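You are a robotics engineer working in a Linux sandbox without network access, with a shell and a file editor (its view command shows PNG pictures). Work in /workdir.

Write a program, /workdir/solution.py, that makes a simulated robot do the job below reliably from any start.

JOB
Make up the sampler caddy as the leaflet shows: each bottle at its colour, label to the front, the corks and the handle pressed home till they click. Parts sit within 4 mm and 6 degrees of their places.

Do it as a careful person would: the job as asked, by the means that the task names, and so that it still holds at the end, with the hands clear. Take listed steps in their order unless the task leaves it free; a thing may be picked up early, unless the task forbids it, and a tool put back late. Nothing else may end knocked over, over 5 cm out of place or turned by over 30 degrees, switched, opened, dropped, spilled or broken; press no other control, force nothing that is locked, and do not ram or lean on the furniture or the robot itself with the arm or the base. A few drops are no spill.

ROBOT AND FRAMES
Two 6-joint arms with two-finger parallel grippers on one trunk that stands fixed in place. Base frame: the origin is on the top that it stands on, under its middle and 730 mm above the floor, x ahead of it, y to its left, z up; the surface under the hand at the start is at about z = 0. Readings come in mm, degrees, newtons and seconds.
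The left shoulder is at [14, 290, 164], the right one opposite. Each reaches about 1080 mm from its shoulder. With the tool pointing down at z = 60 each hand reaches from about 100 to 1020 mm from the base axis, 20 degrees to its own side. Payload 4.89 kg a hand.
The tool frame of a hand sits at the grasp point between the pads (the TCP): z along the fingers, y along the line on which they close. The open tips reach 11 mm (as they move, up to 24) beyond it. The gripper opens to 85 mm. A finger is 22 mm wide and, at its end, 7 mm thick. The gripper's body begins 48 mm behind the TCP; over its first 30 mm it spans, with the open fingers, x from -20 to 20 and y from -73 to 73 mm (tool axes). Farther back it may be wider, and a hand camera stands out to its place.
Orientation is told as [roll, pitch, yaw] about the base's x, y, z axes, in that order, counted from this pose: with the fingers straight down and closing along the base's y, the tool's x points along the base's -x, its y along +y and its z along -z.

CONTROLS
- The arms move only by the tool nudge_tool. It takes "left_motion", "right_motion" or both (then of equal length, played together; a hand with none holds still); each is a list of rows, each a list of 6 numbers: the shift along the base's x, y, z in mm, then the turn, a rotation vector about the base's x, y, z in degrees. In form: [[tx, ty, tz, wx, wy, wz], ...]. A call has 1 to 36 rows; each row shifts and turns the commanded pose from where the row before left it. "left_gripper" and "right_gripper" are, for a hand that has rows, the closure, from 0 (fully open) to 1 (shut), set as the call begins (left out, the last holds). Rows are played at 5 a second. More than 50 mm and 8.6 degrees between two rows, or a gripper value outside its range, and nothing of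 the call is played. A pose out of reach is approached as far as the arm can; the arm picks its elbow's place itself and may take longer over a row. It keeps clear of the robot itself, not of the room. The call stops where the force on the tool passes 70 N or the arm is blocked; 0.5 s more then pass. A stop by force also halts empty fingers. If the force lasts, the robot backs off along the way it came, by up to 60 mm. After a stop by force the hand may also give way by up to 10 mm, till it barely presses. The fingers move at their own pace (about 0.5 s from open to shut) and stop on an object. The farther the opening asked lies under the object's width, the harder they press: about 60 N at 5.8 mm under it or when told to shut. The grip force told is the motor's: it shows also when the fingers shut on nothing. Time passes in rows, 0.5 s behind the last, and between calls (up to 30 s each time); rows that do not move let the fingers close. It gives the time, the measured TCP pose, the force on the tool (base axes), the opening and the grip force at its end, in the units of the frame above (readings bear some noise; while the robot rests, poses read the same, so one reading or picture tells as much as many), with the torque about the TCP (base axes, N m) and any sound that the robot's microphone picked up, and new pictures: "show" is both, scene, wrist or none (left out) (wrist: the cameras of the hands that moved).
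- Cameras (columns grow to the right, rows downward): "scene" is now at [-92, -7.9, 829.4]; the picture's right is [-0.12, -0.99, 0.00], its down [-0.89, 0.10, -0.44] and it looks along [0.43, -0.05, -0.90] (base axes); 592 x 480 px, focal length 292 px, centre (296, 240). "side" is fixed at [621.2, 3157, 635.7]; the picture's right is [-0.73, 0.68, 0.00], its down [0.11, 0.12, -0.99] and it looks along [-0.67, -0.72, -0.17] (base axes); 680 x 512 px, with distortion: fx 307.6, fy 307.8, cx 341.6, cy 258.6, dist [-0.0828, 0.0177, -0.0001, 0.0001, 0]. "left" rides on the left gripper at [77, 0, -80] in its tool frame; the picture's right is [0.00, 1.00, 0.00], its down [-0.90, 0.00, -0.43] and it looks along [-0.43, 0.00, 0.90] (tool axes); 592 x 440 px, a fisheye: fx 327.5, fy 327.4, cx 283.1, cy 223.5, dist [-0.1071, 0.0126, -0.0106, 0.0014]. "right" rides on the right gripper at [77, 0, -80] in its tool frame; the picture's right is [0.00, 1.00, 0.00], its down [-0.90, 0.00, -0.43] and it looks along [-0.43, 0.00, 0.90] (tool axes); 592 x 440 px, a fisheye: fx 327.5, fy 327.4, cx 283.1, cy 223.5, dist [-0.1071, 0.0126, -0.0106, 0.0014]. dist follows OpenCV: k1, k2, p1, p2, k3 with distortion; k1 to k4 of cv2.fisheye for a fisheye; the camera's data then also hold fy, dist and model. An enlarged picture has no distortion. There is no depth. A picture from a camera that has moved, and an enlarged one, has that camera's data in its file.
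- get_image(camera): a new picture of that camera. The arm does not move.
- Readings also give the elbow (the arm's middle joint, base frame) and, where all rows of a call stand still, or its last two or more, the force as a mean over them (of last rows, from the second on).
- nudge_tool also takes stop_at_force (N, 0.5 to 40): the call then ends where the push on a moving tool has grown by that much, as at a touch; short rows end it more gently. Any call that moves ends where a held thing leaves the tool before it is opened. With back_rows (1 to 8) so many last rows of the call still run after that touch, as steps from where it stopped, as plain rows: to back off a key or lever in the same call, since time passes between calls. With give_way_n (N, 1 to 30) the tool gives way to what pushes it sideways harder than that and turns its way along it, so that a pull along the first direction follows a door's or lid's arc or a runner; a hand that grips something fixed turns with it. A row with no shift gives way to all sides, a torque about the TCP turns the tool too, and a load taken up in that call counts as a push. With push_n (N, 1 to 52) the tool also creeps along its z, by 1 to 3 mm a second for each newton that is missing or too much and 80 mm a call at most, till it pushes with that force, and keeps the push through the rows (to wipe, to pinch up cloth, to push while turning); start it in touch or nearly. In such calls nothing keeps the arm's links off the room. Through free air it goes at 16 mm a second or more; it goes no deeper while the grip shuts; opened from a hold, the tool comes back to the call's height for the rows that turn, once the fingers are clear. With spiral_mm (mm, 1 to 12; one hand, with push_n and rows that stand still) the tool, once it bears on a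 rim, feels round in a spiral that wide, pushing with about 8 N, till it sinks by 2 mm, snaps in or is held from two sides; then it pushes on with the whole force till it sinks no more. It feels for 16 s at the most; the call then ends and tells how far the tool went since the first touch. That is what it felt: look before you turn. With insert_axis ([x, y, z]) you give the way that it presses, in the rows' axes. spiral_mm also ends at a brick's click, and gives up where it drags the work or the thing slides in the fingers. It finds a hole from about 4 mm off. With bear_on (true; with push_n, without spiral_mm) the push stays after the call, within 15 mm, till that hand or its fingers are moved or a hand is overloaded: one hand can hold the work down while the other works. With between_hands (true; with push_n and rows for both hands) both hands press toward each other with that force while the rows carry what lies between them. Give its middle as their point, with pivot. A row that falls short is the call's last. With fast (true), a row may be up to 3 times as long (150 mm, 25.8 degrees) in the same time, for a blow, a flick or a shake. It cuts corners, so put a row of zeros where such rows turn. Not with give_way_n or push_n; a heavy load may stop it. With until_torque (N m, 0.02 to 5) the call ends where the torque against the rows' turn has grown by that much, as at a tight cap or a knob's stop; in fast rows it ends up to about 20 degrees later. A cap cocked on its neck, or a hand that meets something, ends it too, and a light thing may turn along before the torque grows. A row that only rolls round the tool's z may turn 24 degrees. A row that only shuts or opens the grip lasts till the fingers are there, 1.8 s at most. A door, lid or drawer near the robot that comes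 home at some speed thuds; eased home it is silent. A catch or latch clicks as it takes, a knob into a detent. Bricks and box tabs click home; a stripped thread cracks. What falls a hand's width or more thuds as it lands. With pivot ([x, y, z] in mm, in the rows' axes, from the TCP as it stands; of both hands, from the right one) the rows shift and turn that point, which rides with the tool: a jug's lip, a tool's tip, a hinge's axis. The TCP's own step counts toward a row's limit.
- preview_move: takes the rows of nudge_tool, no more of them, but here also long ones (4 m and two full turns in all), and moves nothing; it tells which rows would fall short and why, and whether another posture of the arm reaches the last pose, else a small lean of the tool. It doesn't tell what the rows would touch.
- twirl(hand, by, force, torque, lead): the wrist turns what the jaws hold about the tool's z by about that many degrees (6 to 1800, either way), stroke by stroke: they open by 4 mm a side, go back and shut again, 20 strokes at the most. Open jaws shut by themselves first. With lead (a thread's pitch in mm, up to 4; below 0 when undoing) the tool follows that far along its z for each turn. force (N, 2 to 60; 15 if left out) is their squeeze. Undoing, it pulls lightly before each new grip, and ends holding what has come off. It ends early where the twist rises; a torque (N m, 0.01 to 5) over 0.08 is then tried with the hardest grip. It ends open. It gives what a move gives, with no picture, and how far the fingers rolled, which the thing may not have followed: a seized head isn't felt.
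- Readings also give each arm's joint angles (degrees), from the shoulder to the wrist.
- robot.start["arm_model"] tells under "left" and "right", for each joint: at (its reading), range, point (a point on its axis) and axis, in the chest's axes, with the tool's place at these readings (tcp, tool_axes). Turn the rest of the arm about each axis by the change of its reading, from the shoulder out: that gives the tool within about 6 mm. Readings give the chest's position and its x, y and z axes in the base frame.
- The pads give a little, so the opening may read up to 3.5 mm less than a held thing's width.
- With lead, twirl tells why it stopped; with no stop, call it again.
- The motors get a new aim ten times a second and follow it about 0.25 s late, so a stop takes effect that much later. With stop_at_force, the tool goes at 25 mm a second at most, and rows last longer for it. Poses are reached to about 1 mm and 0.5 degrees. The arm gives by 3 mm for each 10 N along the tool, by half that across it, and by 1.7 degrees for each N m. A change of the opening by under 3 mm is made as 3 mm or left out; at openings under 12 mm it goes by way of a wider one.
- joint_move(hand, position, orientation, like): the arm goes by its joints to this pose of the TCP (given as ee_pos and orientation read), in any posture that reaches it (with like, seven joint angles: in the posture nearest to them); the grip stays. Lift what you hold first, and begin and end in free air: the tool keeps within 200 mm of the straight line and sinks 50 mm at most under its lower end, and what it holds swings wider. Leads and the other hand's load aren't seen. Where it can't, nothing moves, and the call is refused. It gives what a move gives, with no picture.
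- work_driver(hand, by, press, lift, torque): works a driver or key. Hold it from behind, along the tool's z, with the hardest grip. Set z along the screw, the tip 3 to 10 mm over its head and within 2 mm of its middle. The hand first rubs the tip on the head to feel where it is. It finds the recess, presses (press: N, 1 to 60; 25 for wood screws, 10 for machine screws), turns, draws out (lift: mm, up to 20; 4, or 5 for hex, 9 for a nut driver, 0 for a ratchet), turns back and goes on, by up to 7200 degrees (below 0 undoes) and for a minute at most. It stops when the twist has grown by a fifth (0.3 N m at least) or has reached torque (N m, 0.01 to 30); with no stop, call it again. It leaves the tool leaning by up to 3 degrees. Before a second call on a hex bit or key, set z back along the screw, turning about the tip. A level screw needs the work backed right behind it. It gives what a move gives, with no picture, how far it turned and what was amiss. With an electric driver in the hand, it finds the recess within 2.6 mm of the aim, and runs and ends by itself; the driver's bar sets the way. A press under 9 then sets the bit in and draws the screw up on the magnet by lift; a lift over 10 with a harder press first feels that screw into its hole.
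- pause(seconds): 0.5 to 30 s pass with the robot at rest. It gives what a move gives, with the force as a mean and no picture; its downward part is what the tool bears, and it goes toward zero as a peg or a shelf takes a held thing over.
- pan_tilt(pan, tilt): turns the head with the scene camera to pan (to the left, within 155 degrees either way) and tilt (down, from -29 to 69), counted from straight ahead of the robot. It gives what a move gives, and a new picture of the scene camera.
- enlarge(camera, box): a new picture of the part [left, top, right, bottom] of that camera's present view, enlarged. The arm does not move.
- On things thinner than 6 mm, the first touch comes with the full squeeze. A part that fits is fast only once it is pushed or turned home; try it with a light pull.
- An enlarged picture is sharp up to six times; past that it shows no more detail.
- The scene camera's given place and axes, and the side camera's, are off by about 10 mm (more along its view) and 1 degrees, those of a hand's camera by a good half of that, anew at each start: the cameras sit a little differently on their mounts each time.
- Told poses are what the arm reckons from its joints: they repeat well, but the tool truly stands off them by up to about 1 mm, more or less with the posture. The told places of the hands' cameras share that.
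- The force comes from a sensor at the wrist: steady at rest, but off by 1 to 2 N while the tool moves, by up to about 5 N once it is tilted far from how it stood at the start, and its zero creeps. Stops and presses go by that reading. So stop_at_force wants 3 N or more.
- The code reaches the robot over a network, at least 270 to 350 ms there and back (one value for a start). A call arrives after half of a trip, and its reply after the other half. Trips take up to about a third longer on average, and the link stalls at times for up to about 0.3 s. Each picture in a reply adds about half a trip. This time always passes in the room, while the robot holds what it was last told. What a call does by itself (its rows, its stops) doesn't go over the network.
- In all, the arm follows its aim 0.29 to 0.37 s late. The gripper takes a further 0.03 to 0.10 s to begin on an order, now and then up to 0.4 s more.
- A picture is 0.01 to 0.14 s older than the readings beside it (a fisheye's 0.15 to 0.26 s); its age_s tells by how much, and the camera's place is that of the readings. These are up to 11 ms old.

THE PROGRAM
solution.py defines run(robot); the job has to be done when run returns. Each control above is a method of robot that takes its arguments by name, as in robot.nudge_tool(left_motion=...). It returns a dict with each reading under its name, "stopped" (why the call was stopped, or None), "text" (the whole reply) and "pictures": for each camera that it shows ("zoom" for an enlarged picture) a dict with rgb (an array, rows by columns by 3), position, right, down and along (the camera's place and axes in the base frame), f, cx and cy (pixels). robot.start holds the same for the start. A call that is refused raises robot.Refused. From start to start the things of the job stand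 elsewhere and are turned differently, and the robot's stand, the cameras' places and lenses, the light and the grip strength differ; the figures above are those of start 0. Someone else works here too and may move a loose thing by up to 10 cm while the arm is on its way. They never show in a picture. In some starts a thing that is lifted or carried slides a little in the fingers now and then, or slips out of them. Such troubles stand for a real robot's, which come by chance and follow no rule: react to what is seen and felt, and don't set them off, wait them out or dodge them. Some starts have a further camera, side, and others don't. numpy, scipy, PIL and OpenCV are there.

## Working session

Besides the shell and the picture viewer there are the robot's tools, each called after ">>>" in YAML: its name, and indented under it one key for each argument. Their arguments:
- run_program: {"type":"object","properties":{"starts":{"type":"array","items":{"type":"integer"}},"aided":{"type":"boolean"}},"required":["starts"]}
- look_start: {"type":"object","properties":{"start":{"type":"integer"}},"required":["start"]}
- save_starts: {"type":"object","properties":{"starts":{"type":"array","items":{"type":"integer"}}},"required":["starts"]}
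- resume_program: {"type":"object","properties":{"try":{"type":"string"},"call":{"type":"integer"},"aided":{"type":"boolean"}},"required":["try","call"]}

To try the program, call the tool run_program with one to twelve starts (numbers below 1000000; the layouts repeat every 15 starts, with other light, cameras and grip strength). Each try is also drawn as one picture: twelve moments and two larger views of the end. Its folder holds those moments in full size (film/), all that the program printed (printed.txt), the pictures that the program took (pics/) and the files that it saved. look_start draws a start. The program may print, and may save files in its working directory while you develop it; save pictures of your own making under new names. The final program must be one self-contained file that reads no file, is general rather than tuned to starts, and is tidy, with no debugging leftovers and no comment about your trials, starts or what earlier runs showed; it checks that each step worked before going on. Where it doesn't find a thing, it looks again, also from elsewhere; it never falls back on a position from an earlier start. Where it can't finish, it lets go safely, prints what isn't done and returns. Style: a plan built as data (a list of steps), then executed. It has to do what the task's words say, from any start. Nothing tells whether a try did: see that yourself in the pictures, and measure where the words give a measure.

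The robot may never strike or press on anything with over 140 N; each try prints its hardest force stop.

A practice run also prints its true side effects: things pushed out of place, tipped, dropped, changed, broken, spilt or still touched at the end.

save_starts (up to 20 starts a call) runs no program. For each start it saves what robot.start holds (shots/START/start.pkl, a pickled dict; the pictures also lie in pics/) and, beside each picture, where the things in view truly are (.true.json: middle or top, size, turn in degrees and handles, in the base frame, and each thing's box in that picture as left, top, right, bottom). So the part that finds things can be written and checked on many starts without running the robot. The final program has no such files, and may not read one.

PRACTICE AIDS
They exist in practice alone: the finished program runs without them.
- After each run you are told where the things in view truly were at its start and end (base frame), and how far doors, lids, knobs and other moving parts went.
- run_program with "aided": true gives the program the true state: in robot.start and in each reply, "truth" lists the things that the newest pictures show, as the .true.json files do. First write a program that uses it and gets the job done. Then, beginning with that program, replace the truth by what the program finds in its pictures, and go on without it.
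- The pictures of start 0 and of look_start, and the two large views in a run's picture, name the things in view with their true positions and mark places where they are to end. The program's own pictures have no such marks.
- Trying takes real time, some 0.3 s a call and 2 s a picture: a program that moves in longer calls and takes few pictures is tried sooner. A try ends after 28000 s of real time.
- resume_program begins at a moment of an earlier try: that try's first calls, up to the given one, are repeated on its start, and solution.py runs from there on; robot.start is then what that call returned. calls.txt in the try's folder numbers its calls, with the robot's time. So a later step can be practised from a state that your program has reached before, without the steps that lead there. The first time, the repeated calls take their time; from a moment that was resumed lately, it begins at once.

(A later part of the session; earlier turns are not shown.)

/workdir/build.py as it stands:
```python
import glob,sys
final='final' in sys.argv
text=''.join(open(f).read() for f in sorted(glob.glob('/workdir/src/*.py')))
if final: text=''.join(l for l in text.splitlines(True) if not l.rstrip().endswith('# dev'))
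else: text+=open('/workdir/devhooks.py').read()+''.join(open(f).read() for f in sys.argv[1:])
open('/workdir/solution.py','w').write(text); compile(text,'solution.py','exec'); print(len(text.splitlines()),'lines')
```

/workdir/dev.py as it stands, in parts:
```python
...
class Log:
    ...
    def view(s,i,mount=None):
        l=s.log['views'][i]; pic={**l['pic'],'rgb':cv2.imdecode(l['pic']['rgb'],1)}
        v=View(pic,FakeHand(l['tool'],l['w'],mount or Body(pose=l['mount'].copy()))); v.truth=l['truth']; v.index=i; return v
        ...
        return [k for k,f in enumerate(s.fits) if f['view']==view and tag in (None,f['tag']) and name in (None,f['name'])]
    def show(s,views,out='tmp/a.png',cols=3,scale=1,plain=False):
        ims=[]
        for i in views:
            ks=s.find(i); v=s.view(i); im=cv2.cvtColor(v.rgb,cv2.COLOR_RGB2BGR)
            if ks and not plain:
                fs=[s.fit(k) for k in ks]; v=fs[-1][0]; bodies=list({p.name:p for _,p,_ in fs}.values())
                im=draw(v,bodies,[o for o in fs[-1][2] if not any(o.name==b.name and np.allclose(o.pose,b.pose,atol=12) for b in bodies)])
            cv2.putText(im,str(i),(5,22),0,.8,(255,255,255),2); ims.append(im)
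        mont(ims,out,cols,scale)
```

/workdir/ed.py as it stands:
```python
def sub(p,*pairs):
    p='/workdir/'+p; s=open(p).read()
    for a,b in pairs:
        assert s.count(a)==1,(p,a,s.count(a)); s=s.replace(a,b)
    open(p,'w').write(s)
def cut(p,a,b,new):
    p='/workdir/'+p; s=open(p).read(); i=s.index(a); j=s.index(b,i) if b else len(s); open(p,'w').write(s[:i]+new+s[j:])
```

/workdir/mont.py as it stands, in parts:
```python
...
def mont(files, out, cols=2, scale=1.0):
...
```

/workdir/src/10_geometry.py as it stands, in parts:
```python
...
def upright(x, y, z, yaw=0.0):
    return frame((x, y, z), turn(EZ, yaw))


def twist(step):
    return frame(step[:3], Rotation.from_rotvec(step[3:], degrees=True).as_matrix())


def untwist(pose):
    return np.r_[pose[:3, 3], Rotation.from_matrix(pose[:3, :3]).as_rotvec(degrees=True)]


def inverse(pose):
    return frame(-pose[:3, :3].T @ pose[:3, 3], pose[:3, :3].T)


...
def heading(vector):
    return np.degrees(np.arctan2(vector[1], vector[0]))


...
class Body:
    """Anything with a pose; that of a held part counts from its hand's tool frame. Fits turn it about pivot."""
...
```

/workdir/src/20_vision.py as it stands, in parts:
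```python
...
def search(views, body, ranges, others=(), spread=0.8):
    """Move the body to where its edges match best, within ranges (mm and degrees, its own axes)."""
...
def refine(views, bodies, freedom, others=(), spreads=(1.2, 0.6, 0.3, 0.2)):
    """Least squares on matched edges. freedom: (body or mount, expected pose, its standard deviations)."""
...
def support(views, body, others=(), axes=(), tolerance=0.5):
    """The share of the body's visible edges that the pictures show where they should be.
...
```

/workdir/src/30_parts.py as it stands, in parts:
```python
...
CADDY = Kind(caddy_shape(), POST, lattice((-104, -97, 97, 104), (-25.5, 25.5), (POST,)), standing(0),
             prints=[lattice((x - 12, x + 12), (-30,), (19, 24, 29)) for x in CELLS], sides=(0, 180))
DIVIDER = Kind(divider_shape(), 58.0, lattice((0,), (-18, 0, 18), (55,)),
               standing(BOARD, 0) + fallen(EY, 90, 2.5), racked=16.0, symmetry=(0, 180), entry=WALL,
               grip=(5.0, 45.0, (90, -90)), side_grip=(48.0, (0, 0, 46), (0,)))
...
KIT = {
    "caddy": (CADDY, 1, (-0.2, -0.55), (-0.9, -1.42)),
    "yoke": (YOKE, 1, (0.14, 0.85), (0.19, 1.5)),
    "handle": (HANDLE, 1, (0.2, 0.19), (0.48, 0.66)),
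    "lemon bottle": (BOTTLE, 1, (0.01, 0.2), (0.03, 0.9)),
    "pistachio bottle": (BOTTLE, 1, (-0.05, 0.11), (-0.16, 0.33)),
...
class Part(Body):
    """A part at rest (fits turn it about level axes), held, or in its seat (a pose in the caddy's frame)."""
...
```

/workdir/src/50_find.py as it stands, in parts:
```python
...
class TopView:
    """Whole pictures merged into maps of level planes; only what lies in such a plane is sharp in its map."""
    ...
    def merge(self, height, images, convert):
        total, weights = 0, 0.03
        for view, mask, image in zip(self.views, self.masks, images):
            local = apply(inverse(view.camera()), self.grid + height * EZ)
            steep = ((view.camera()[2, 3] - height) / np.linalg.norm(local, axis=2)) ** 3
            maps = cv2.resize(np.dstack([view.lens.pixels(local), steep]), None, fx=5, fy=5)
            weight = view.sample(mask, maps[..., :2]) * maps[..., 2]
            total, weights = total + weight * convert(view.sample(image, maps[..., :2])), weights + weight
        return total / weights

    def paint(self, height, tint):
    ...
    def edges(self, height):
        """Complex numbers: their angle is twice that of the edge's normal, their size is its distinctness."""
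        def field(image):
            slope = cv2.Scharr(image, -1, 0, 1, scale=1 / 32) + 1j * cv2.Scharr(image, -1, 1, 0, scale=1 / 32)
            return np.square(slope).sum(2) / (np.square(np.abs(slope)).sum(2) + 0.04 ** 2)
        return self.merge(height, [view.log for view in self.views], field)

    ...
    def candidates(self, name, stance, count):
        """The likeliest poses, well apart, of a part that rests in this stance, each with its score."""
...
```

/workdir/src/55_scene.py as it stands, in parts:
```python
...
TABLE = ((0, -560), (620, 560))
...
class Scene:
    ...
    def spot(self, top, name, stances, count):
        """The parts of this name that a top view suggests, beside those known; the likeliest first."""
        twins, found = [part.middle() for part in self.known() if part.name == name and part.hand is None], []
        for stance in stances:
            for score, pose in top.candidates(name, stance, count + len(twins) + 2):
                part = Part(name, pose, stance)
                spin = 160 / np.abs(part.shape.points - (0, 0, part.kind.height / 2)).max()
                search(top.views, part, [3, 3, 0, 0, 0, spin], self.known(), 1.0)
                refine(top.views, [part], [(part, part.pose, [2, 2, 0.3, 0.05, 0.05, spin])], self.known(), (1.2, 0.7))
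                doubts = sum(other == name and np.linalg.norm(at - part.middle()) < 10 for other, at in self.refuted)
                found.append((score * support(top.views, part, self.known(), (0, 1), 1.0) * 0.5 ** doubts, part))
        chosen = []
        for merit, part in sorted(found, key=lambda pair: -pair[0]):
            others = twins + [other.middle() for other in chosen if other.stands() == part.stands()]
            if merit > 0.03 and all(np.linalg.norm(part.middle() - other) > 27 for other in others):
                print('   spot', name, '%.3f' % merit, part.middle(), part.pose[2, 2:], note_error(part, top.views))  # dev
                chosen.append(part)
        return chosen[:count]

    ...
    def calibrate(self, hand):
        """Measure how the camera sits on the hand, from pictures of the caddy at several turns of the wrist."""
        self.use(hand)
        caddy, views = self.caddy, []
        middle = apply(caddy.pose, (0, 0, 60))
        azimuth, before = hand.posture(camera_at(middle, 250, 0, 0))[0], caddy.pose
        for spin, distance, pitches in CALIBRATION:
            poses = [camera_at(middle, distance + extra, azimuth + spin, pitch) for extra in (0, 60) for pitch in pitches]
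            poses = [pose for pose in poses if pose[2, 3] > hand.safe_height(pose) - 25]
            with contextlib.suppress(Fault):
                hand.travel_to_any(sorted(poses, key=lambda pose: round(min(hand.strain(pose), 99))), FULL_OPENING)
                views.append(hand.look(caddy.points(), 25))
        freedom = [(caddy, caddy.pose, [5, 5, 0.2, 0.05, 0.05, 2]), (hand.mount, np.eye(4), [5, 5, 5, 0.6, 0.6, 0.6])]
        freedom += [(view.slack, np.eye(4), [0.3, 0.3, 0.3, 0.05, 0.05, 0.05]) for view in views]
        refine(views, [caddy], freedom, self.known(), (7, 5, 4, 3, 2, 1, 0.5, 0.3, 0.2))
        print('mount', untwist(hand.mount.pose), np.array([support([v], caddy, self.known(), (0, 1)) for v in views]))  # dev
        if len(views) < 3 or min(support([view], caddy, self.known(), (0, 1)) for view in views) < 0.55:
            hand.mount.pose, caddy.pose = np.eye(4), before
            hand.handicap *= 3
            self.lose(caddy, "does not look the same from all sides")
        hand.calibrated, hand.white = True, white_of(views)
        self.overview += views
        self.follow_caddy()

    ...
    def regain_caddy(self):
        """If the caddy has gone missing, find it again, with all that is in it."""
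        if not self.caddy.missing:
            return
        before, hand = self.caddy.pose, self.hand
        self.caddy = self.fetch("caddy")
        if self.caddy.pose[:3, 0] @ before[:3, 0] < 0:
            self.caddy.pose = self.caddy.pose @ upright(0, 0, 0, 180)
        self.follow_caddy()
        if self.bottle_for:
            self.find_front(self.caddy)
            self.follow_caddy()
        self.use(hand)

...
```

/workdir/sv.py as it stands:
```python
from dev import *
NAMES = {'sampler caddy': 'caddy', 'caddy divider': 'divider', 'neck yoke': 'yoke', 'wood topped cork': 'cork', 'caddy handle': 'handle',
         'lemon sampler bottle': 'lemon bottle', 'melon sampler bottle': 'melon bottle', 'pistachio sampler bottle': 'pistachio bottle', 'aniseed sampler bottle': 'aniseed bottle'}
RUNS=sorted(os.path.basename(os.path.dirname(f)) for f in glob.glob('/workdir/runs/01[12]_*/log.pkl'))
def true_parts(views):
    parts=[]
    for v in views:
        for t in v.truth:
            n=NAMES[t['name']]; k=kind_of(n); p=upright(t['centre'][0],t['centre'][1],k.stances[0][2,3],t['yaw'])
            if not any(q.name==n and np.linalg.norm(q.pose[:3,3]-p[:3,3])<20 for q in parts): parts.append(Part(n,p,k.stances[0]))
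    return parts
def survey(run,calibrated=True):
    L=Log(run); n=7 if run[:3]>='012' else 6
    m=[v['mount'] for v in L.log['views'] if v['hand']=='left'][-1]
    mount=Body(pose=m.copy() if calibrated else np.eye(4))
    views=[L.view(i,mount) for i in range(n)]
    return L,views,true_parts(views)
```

```bash
cd /workdir && cat > c2.py <<'EOF'
from sv import *
import builtins,time
class S(Scene):
    def __init__(s): s.parts=[]; s.caddy=None; s.refuted=[]
P=builtins.print
for r in (sys.argv[1:] or RUNS[6:]):
    L,views,parts=survey(r,False); s=S(); builtins.print=lambda *a:None
    caddy=s.spot(TopView(views,*TABLE),'caddy',CADDY.stances,1)[0]; builtins.print=P
    true=[p for p in parts if p.name=='caddy'][0]; p0=caddy.pose
    m0=[v['mount'] for v in L.log['views'] if v['hand']=='left'][-1]
    out=''
    for mode in (0,1):
        mount=Body(); vs=[L.view(i,mount) for i in range(7,11)]; caddy.pose=p0; t0=time.time()
        if mode: search(vs,caddy,[16,16,0,0,0,4],[],4.0)
        e0=caddy.pose[:2,3]-true.pose[:2,3]
        freedom = [(caddy, caddy.pose, [5, 5, 0.2, 0.05, 0.05, 2]), (mount, np.eye(4), [5, 5, 5, 0.6, 0.6, 0.6])]
        freedom += [(view.slack, np.eye(4), [0.3, 0.3, 0.3, 0.05, 0.05, 0.05]) for view in vs]
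        refine(vs,[caddy],freedom,[],(7,5,4,3,2,1,.5,.3,.2))
        out+=' | e0 %s e %s dm %.1f q %.2f'%(e0.round(1),(caddy.pose[:2,3]-true.pose[:2,3]).round(1),np.abs(untwist(inverse(m0)@mount.pose)).max(),min(support([v],caddy,[],(0,1)) for v in vs))
    print(r[9:],untwist(m0),out)
EOF
python3 c2.py
```

```text
16 [ 1.84 -2.81  2.16 -0.33  0.16 -0.3 ]  | e0 [-0.6 -2. ] e [-0.7  0.2] dm 1.2 q 0.76 | e0 [0.  0.1] e [-0.7  0.2] dm 1.2 q 0.76
17 [-3.78 -0.17 -3.32 -0.11  0.1   0.17]  | e0 [1.  2.5] e [-0.1 -0.2] dm 3.0 q 0.84 | e0 [1.3 0.1] e [-0.1 -0.2] dm 3.0 q 0.84
18 [ 1.25  3.98 10.65 -0.13  0.22  0.12]  | e0 [-5.5  9.6] e [-0.8  0.4] dm 0.1 q 0.77 | e0 [-3.   4.7] e [-0.8  0.4] dm 0.1 q 0.77
19 [ 1.22  7.08  0.2  -0.53  0.43  0.12]  | e0 [-12.7   0.6] e [0.6 0.6] dm 0.4 q 0.80 | e0 [-3.4 -3.2] e [0.6 0.6] dm 0.4 q 0.80
21 [ 2.25  4.71  4.79  0.25 -0.35  0.44]  | e0 [-2.7 -0.2] e [ 0.5 -0.1] dm 0.8 q 0.81 | e0 [-4.2  0.6] e [ 0.5 -0.1] dm 0.8 q 0.81
23 [ 4.04  5.77 -9.11 -0.36 -0.13 -0.18]  | e0 [-4.9  2.7] e [-0.5  0.3] dm 0.3 q 0.87 | e0 [-2.   2.3] e [-0.5  0.3] dm 0.3 q 0.87
24 [ 0.53  5.14 -2.79 -0.03  0.4  -0.12]  | e0 [-4.9 -3.2] e [0.2 0.3] dm 0.7 q 0.78 | e0 [-3.  -2.5] e [0.2 0.3] dm 0.7 q 0.78
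25 [-0.39  1.34 10.14 -0.15  0.59 -0.29]  | e0 [-1.8  5.4] e [ 0.1 -0.6] dm 0.7 q 0.79 | e0 [-4.1 -2.4] e [ 0.1 -0.6] dm 0.7 q 0.79
26 [ 7.07 -4.13 -8.02 -0.03  0.46 -0.15]  | e0 [  1.5 -10.5] e [0.3 0.3] dm 2.5 q 0.73 | e0 [ 5.4 -8.8] e [0.3 0.3] dm 2.5 q 0.73
28 [ 7.12  2.21 -4.37  0.3   0.07 -0.39]  | e0 [-2.  -9.1] e [ 0.4 -0.6] dm 1.6 q 0.78 | e0 [-0.1 -5.5] e [ 0.4 -0.6] dm 1.6 q 0.78
29 [ 2.93  3.84  1.11  0.03  0.02 -0.3 ]  | e0 [-5.   0.2] e [ 0.3 -0.4] dm 0.7 q 0.85 | e0 [-2.6 -1.8] e [ 0.3 -0.4] dm 0.7 q 0.85
```

```bash
cd /workdir && grep -n "def calibrate" -A28 old/src_v3/*.py | cut -c1-170 | sed 's/^old.src_v3.//' ; grep -h "^mount" runs/012_*/printed.txt
```

```text
60_job.py:59:    def calibrate(self, hand):
60_job.py-60-        self.use(hand)
60_job.py-61-        for _ in range(3):
60_job.py-62-            middle, views = apply(self.caddy.pose, (0, 0, 60)), []
60_job.py-63-            azimuth = hand.posture(camera_at(middle, 250, 0, 0))[0]
60_job.py-64-            for spin, distance, pitches in ((-130, 230, (0, 10, 20)), (-45, 310, (25, 15, 35)), (40, 220, (-10, 5, 20)), (125, 250, (15, 0, 30))):
60_job.py-65-                poses = [camera_at(middle, distance, azimuth + spin, pitch) for pitch in pitches]
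60_job.py-66-                pose = min(poses, key=lambda p: round(hand.strain(p)))
60_job.py-67-                hand.travel(pose, 200, FULL_OPENING)
60_job.py-68-                views.append(hand.look(self.caddy.points(), 25))
60_job.py-69-            freedom = [(self.caddy, self.caddy.pose, [5, 5, 0.2, 0.05, 0.05, 2]), (hand.mount, np.eye(4), [5, 5, 5, 0.6, 0.6, 0.6])]
60_job.py-70-            freedom += [(view.slack, np.eye(4), [0.3, 0.3, 0.3, 0.05, 0.05, 0.05]) for view in views]
60_job.py-71-            refine(views, [self.caddy], freedom, self.known(), (7, 5, 4, 3, 2, 1, 0.5, 0.3, 0.2))
60_job.py-72-            supports = [support([v], self.caddy, self.known(), (0, 1)) for v in views]
60_job.py-73-            print('mount', untwist(hand.mount.pose), np.array(supports))  # dev
60_job.py-74-            if min(supports) > 0.55:
60_job.py-75-                hand.calibrated = True
60_job.py-76-                return
60_job.py-77-            hand.mount.pose = np.eye(4)
60_job.py-78-            self.lost(hand, self.caddy)
60_job.py-79-        raise Fault("no calibration")
60_job.py-80-
60_job.py-81-    def clash(self, tool, opening, part):
60_job.py-82-        """A cost for the hand coming too near to other parts."""
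60_job.py-83-        shape = gripper_shape(opening)
60_job.py-84-        shape.solid((20, -28, -115), (102, 28, -60))
60_job.py-85-        points = np.vstack([other.points() for other in self.known() if other is not part])
60_job.py-86-        return max(0, 7 - shape.distance(apply(inverse(tool), points)).min()) ** 2 / 3
60_job.py-87-
mount [ 1.84 -2.81  2.16 -0.33  0.16 -0.3 ] [0.92 0.98 0.76 0.91]
mount [-3.78 -0.17 -3.32 -0.11  0.1   0.17] [0.85 0.91 0.95 0.94]
mount [-4.63  5.21  8.29 -0.13  0.09 -0.12] [0.89 0.96 0.97 0.96]
mount [ 1.25  3.98 10.65 -0.13  0.22  0.12] [0.97 0.94 0.77 0.96]
mount [ 1.22  7.08  0.2  -0.53  0.43  0.12] [0.96 0.87 0.8  0.95]
mount [ 2.25  4.71  4.79  0.25 -0.35  0.44] [0.88 0.82 0.96 0.86]
mount [-1.05 -5.93  2.09 -0.07 -0.81 -0.12] [0.84 0.87 0.97 0.82]
mount [ 4.04  5.77 -9.11 -0.36 -0.13 -0.18] [0.94 0.91 0.92 0.87]
mount [ 0.53  5.14 -2.79 -0.03  0.4  -0.12] [0.91 0.91 0.95 0.79]
mount [-0.39  1.34 10.14 -0.15  0.59 -0.29] [0.86 0.9  0.85 0.79]
mount [ 7.07 -4.13 -8.02 -0.03  0.46 -0.15] [0.94 0.96 0.74 0.96]
mount [ 7.12  2.21 -4.37  0.3   0.07 -0.39] [0.92 0.94 0.8  0.94]
mount [ 2.93  3.84  1.11  0.03  0.02 -0.3 ] [0.87 0.92 0.85 0.9 ]
```

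```bash
cd /workdir && cat > c3.py <<'EOF'
from sv import *
import builtins,time
for r in (sys.argv[1:] or RUNS[6:]):
    L,views,parts=survey(r,False)
    true=[p for p in parts if p.name=='caddy'][0]; others=[p for p in parts if p is not true]
    m0=[v['mount'] for v in L.log['views'] if v['hand']=='left'][-1]; p0=true.pose
    out=''
    for mode in (0,1,2):
        mount=Body(); vs=[L.view(i,mount) for i in range(7,11)]; caddy=Part('caddy',p0,CADDY.stances[0] if mode<2 else None); caddy.blank=mode<2
        freedom = [(caddy, caddy.pose, [5, 5, 0.2, 0.05, 0.05, 2]), (mount, np.eye(4), [5, 5, 5, 0.6, 0.6, 0.6])]
        freedom += [(view.slack, np.eye(4), [0.3, 0.3, 0.3, 0.05, 0.05, 0.05]) for view in vs]
        refine(vs,[caddy],freedom,others if mode else [],(7,5,4,3,2,1,.5,.3,.2))
        out+=' | %s %.2f'%(untwist(inverse(m0)@mount.pose).round(1),np.mean([support([v],caddy,[],(0,1)) for v in vs]))
    print(r[9:],out)
EOF
python3 c3.py
```

```text
16  | [ 0.  0. -0.  0. -0.  0.] 0.89 | [ 0.  0. -0.  0. -0.  0.] 0.89 | [ 0.  0. -0.  0. -0.  0.] 0.89
17  | [-0. -0.  0. -0.  0.  0.] 0.91 | [-0. -0.  0. -0.  0.  0.] 0.91 | [-0. -0.  0. -0.  0.  0.] 0.91
18  | [ 0.  0. -0.  0. -0.  0.] 0.91 | [ 0.  0. -0.  0. -0.  0.] 0.91 | [-0.  0. -0.  0.  0.  0.] 0.91
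19  | [ 0. -0.  0. -0. -0.  0.] 0.90 | [ 0. -0.  0. -0. -0.  0.] 0.90 | [ 0. -0.  0. -0. -0.  0.] 0.90
21  | [-0. -0. -0. -0.  0. -0.] 0.88 | [-0. -0. -0. -0.  0. -0.] 0.88 | [-0. -0. -0. -0.  0. -0.] 0.88
23  | [ 0.  0. -0.  0. -0.  0.] 0.91 | [ 0.  0. -0.  0. -0.  0.] 0.91 | [ 0.  0. -0.  0. -0.  0.] 0.91
24  | [-0.  0. -0.  0.  0. -0.] 0.89 | [-0.  0. -0.  0.  0. -0.] 0.89 | [-0.  0. -0.  0.  0. -0.] 0.89
25  | [-0.  0. -0.  0.  0. -0.] 0.85 | [-0.  0. -0.  0.  0. -0.] 0.85 | [-0.  0. -0.  0.  0. -0.] 0.85
26  | [-0.  0. -0.  0.  0. -0.] 0.89 | [-0.  0. -0.  0.  0. -0.] 0.89 | [-0.  0. -0.  0.  0. -0.] 0.89
28  | [-0. -0. -0.  0.  0. -0.] 0.90 | [-0. -0. -0.  0.  0. -0.] 0.90 | [-0. -0. -0.  0.  0. -0.] 0.90
29  | [-0.  0. -0.  0.  0. -0.] 0.89 | [-0.  0. -0.  0.  0. -0.] 0.89 | [-0.  0. -0.  0.  0. -0.] 0.89
```

```bash
cd /workdir && python3 - <<'EOF'
from ed import *
sub('src/10_geometry.py',('''def twist(step):''','''def on_table(pose):
    return upright(*pose[:2, 3], 0, heading(pose[:3, 0]))


def twist(step):'''))
sub('src/55_scene.py',('''        freedom = [(caddy, caddy.pose, [5, 5, 0.2, 0.05, 0.05, 2]), (hand.mount, np.eye(4), [5, 5, 5, 0.6, 0.6, 0.6])]
''','''        caddy.pose = on_table(caddy.pose)
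        freedom = [(caddy, caddy.pose, [8, 8, 0.2, 0.05, 0.05, 2]), (hand.mount, np.eye(4), [5, 5, 5, 0.6, 0.6, 0.6])]
'''),('''        if self.caddy.pose[:3, 0] @ before[:3, 0] < 0:
            self.caddy.pose = self.caddy.pose @ upright(0, 0, 0, 180)
''','''        reversed_ = self.caddy.pose[:3, 0] @ before[:3, 0] < 0
        self.caddy.pose = on_table(self.caddy.pose) @ upright(0, 0, 0, 180 * reversed_)
'''))
EOF
sed -i 's/caddy.pose=p0; t0/caddy.pose=on_table(p0); t0/; s/\[5, 5, 0.2/[8, 8, 0.2/; s/for mode in (0,1)/for mode in (0,)/' c2.py; python3 c2.py
cat > f4.py <<'EOF'
from sv import *
class S(Scene):
    def __init__(s): s.parts=[]; s.caddy=None; s.refuted=[]
for r in (sys.argv[1:] or RUNS[6:]):
    L,views,parts=survey(r); s=S()
    note_error=lambda part,v:'%.1f'%min(np.linalg.norm(part.pose[:2,3]-q.pose[:2,3]) for q in parts if q.name==part.name)
    s.parts=[p for p in parts if p.name!='divider']
    top=TopView(views,*TABLE); print(r)
    s.spot(top,'divider',DIVIDER.stances[:1],6)
EOF
python3 f4.py 012_start18 012_start16 012_start26
```

```text
16 [ 1.84 -2.81  2.16 -0.33  0.16 -0.3 ]  | e0 [-0.6 -2. ] e [-0.6  0.2] dm 0.0 q 0.77
17 [-3.78 -0.17 -3.32 -0.11  0.1   0.17]  | e0 [1.  2.5] e [-0.2 -0.3] dm 0.0 q 0.84
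18 [ 1.25  3.98 10.65 -0.13  0.22  0.12]  | e0 [-5.5  9.6] e [-0.8  0.4] dm 0.0 q 0.77
19 [ 1.22  7.08  0.2  -0.53  0.43  0.12]  | e0 [-12.7   0.6] e [0.7 0.6] dm 0.0 q 0.80
21 [ 2.25  4.71  4.79  0.25 -0.35  0.44]  | e0 [-2.7 -0.2] e [ 0.5 -0. ] dm 0.0 q 0.82
23 [ 4.04  5.77 -9.11 -0.36 -0.13 -0.18]  | e0 [-4.9  2.7] e [-0.4  0.3] dm 0.0 q 0.87
24 [ 0.53  5.14 -2.79 -0.03  0.4  -0.12]  | e0 [-4.9 -3.2] e [0.1 0.3] dm 0.0 q 0.78
25 [-0.39  1.34 10.14 -0.15  0.59 -0.29]  | e0 [-1.8  5.4] e [ 0.2 -0.6] dm 0.0 q 0.78
26 [ 7.07 -4.13 -8.02 -0.03  0.46 -0.15]  | e0 [  1.5 -10.5] e [0.2 0.3] dm 0.0 q 0.74
28 [ 7.12  2.21 -4.37  0.3   0.07 -0.39]  | e0 [-2.  -9.1] e [ 0.4 -0.6] dm 0.0 q 0.79
29 [ 2.93  3.84  1.11  0.03  0.02 -0.3 ]  | e0 [-5.   0.2] e [ 0.4 -0.4] dm 0.1 q 0.85
012_start18
   spot divider 0.254 [ 325.47 -348.63   36.81] [1.   7.81] 
   spot divider 0.203 [ 311.31 -290.07   37.15] [1.   8.15] 
   spot divider 0.083 [ 410.17 -240.9    36.87] [1.   7.87] 
   spot divider 0.057 [ 429.72 -316.32   37.04] [1.   8.04] 
012_start16
   spot divider 0.298 [ 292.51 -295.44   36.76] [1.   7.76] 
   spot divider 0.276 [ 295.69 -355.21   36.88] [1.   7.88] 
   spot divider 0.201 [ 289.93 -235.29   36.92] [1.   7.92] 
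   spot divider 0.140 [ 324.87 -258.08   37.25] [1.   8.25] 
   spot divider 0.101 [ 399.47 -209.97   36.88] [1.   7.88] 
   spot divider 0.085 [264.62 309.95  36.96] [1.   7.96] 
   spot divider 0.058 [ 403.   -259.33   37.09] [1.   8.09] 
012_start26
   spot divider 0.263 [ 292.82 -293.12   36.78] [1.   7.78] 
   spot divider 0.253 [ 300.8  -352.38   36.8 ] [1.  7.8] 
   spot divider 0.191 [ 285.12 -233.41   36.82] [1.   7.82] 
   spot divider 0.109 [ 325.55 -254.42   37.1 ] [1.  8.1] 
   spot divider 0.046 [228.71 350.71  36.97] [1.   7.97] 
   spot divider 0.042 [ 404.37 -287.11   36.98] [1.   7.98] 
   spot divider 0.035 [160.74 576.65  37.  ] [1. 8.] 
```

```bash
cd /workdir && cat > f5.py <<'EOF'
from sv import *
L,views,parts=survey(sys.argv[1]); top=TopView(views,*TABLE)
for p in parts:
    if p.name=='divider': print(p.pose[:3,3],heading(p.pose[:,0]))
for s,p in top.candidates('divider',DIVIDER.stances[0],14): print('%.2f'%s,p[:3,3],heading(p[:,0]))
paint=top.paint(63,KIT['divider'][2:]); e=np.abs(top.edges(66))
sl=(slice(100,230),slice(60,200))
ims=[cv2.cvtColor(v.rgb,cv2.COLOR_RGB2BGR) for v in views[4:7]]
ims+=[cv2.resize(cv2.cvtColor((np.clip(x[sl],0,1)*255).astype(np.uint8),cv2.COLOR_GRAY2BGR),None,fx=3.3,fy=3.3) for x in (paint,e)]
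mont(ims,'tmp/a.png',3,1)
EOF
python3 f5.py 012_start18
```

```text
[ 311. -291.    8.] -76.0
[ 326. -349.    8.] -76.0
[ 341. -407.    8.] -76.0
0.41 [ 326.7  -348.98    8.  ] 106.05231098856167
0.41 [ 310.7  -290.98    8.  ] 106.05231098856167
0.41 [298. 576.   8.] 0.0
0.37 [ 411.5  -240.57    8.  ] 14.461678771167502
0.37 [320. 576.   8.] 0.0
0.36 [ 413.5  -252.57    8.  ] 14.461678771167502
0.35 [ 437.5  -344.57    8.  ] 14.461678771167502
0.35 [ 429.5  -316.57    8.  ] 14.461678771167502
0.35 [ 96. 576.   8.] 0.0
0.35 [ 340.7  -406.98    8.  ] 106.05231098856167
0.34 [332. 576.   8.] 0.0
0.33 [ 421.5  -286.57    8.  ] 14.461678771167502
0.33 [ 433.5  -330.57    8.  ] 14.461678771167502
0.33 [ 362.06 -345.01    8.  ] 19.28223836155667
```

View /workdir/tmp/a.png

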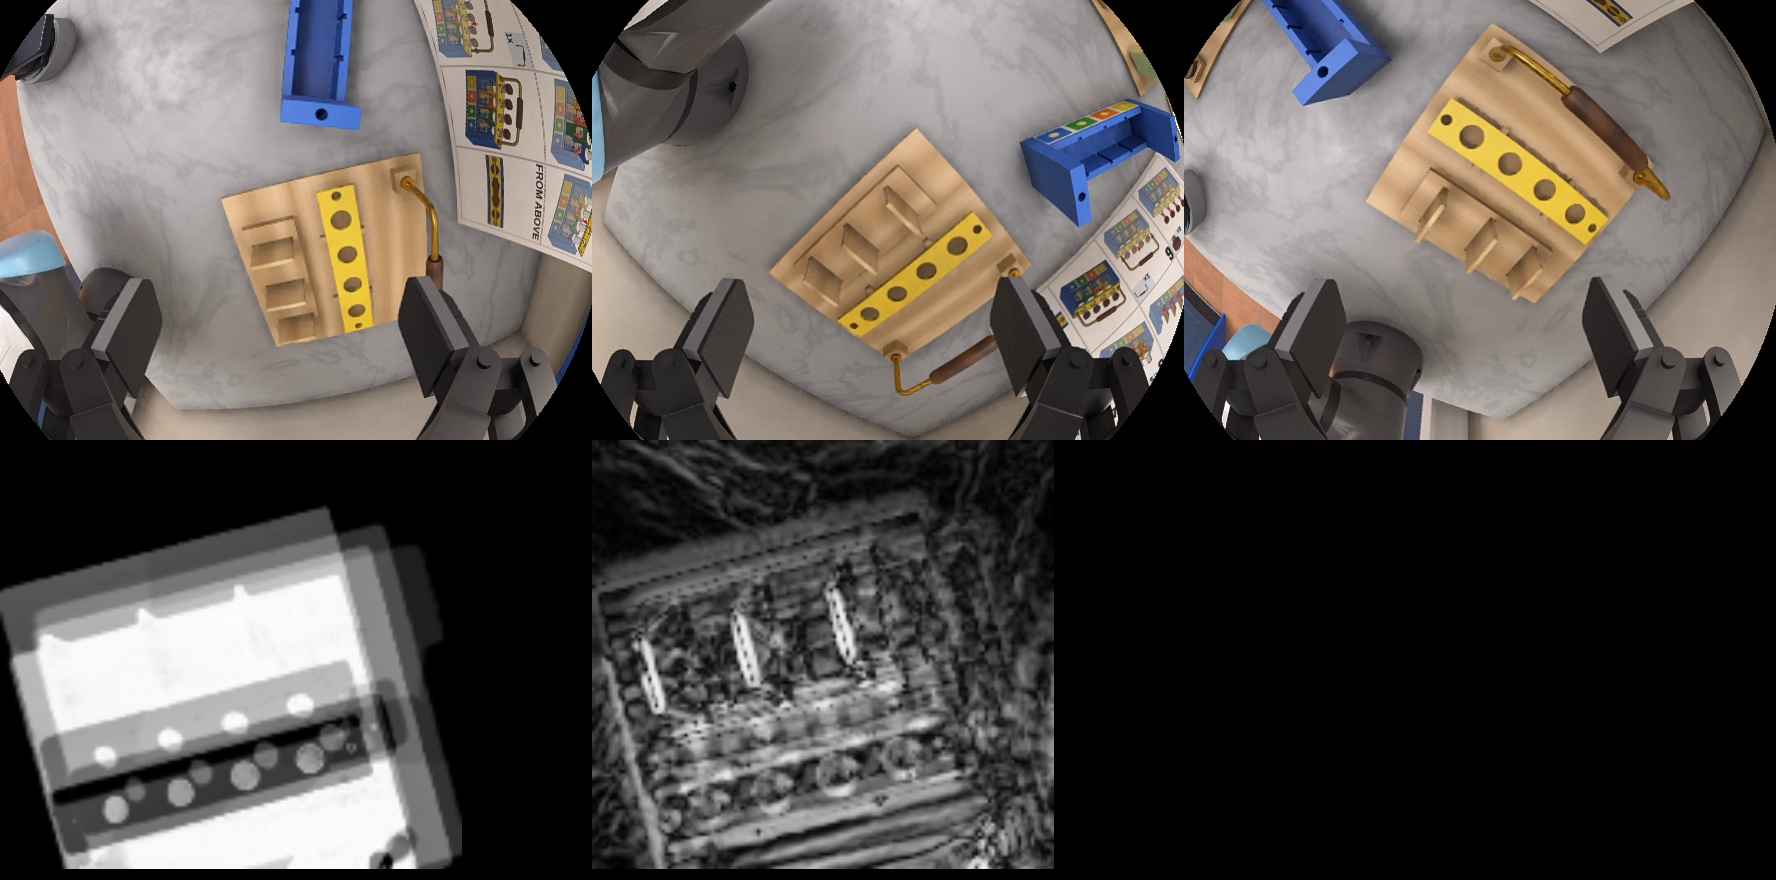

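```bash
cd /workdir && python3 - <<'EOF'
from ed import *
sub('src/55_scene.py',('count + len(twins) + 2)','4 * (count + len(twins)) + 4)'))
sub('src/50_find.py',('''        return total / weights
''','''        return np.pad((total / weights)[1:-1, 1:-1], 1)
'''))
EOF
python3 f3.py 2>&1 | grep -v '^   '
```

```text
16 16s 14 caddy 2.1 yok 0.5 han 0.7 lem 0.3 pis 0.5 ani 0.2 mel 1.1 cor 0.7 cor 0.6 cor 0.6 cor 1.0 div 0.6 div 0.8 div 0.7 bare 110
17 17s 14 caddy 2.7 yok 0.5 han 1.3 lem 1.4 pis 1.5 ani 0.8 mel 1.4 cor 0.7 cor 1.0 cor 1.0 cor 0.7 div 1.1 div 0.8 div 0.9 bare 125
18 16s 14 caddy 11.1 yok 0.2 han 0.3 lem 1.4 pis 1.0 ani 1.9 mel 2.3 cor 1.3 cor 0.6 cor 0.5 cor 1.1 div 0.5 div 1.2 div 0.9 bare 162
19 15s 14 caddy 12.7 yok 2.0 han 1.9 lem 2.1 pis 1.9 ani 2.6 mel 2.4 cor 1.3 cor 1.0 cor 2.0 cor 2.2 div 0.9 div 1.8 div 2.4 bare 164
21 13s 14 caddy 2.7 yok 1.1 han 0.4 lem 0.7 pis 1.0 ani 0.4 mel 0.7 cor 0.3 cor 0.5 cor 0.8 cor 0.8 div 0.1 div 0.2 div 0.3 bare 119
23 14s 14 caddy 5.6 yok 0.4 han 0.3 lem 1.4 pis 0.4 ani 0.7 mel 1.1 cor 1.3 cor 0.8 cor 0.7 cor 0.8 div 1.0 div 0.6 div 0.0 bare 112
24 16s 14 caddy 5.8 yok 0.6 han 0.1 lem 0.5 pis 1.4 ani 0.8 mel 0.9 cor 1.0 cor 0.3 cor 0.7 cor 1.0 div 0.3 div 0.6 div 0.7 bare 147
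25 14s 14 caddy 5.7 yok 1.0 han 0.7 lem 1.6 pis 1.4 ani 0.3 mel 1.9 cor 1.0 cor 0.5 cor 0.4 cor 0.9 div 1.1 div 0.8 div 0.7 bare 169
26 15s 14 caddy 10.6 yok 0.8 han 1.1 lem 0.6 pis 0.8 ani 0.7 mel 1.4 cor 0.5 cor 1.0 cor 1.3 cor 0.8 div 1.0 div 1.2 div 0.9 bare 161
28 14s 14 caddy 9.3 yok 0.2 han 0.6 lem 0.4 pis 0.7 ani 0.9 mel 0.8 cor 0.8 cor 0.4 cor 0.4 cor 0.4 div 1.5 div 1.2 div 0.6 bare 173
29 14s 14 caddy 5.0 yok 0.7 han 0.2 lem 1.1 pis 1.6 ani 0.9 mel 1.3 cor 0.2 cor 0.3 cor 0.9 cor 0.4 div 0.4 div 0.6 div 0.9 bare 163
```

```bash
cd /workdir && python3 build.py
```

```text
1677 lines
```

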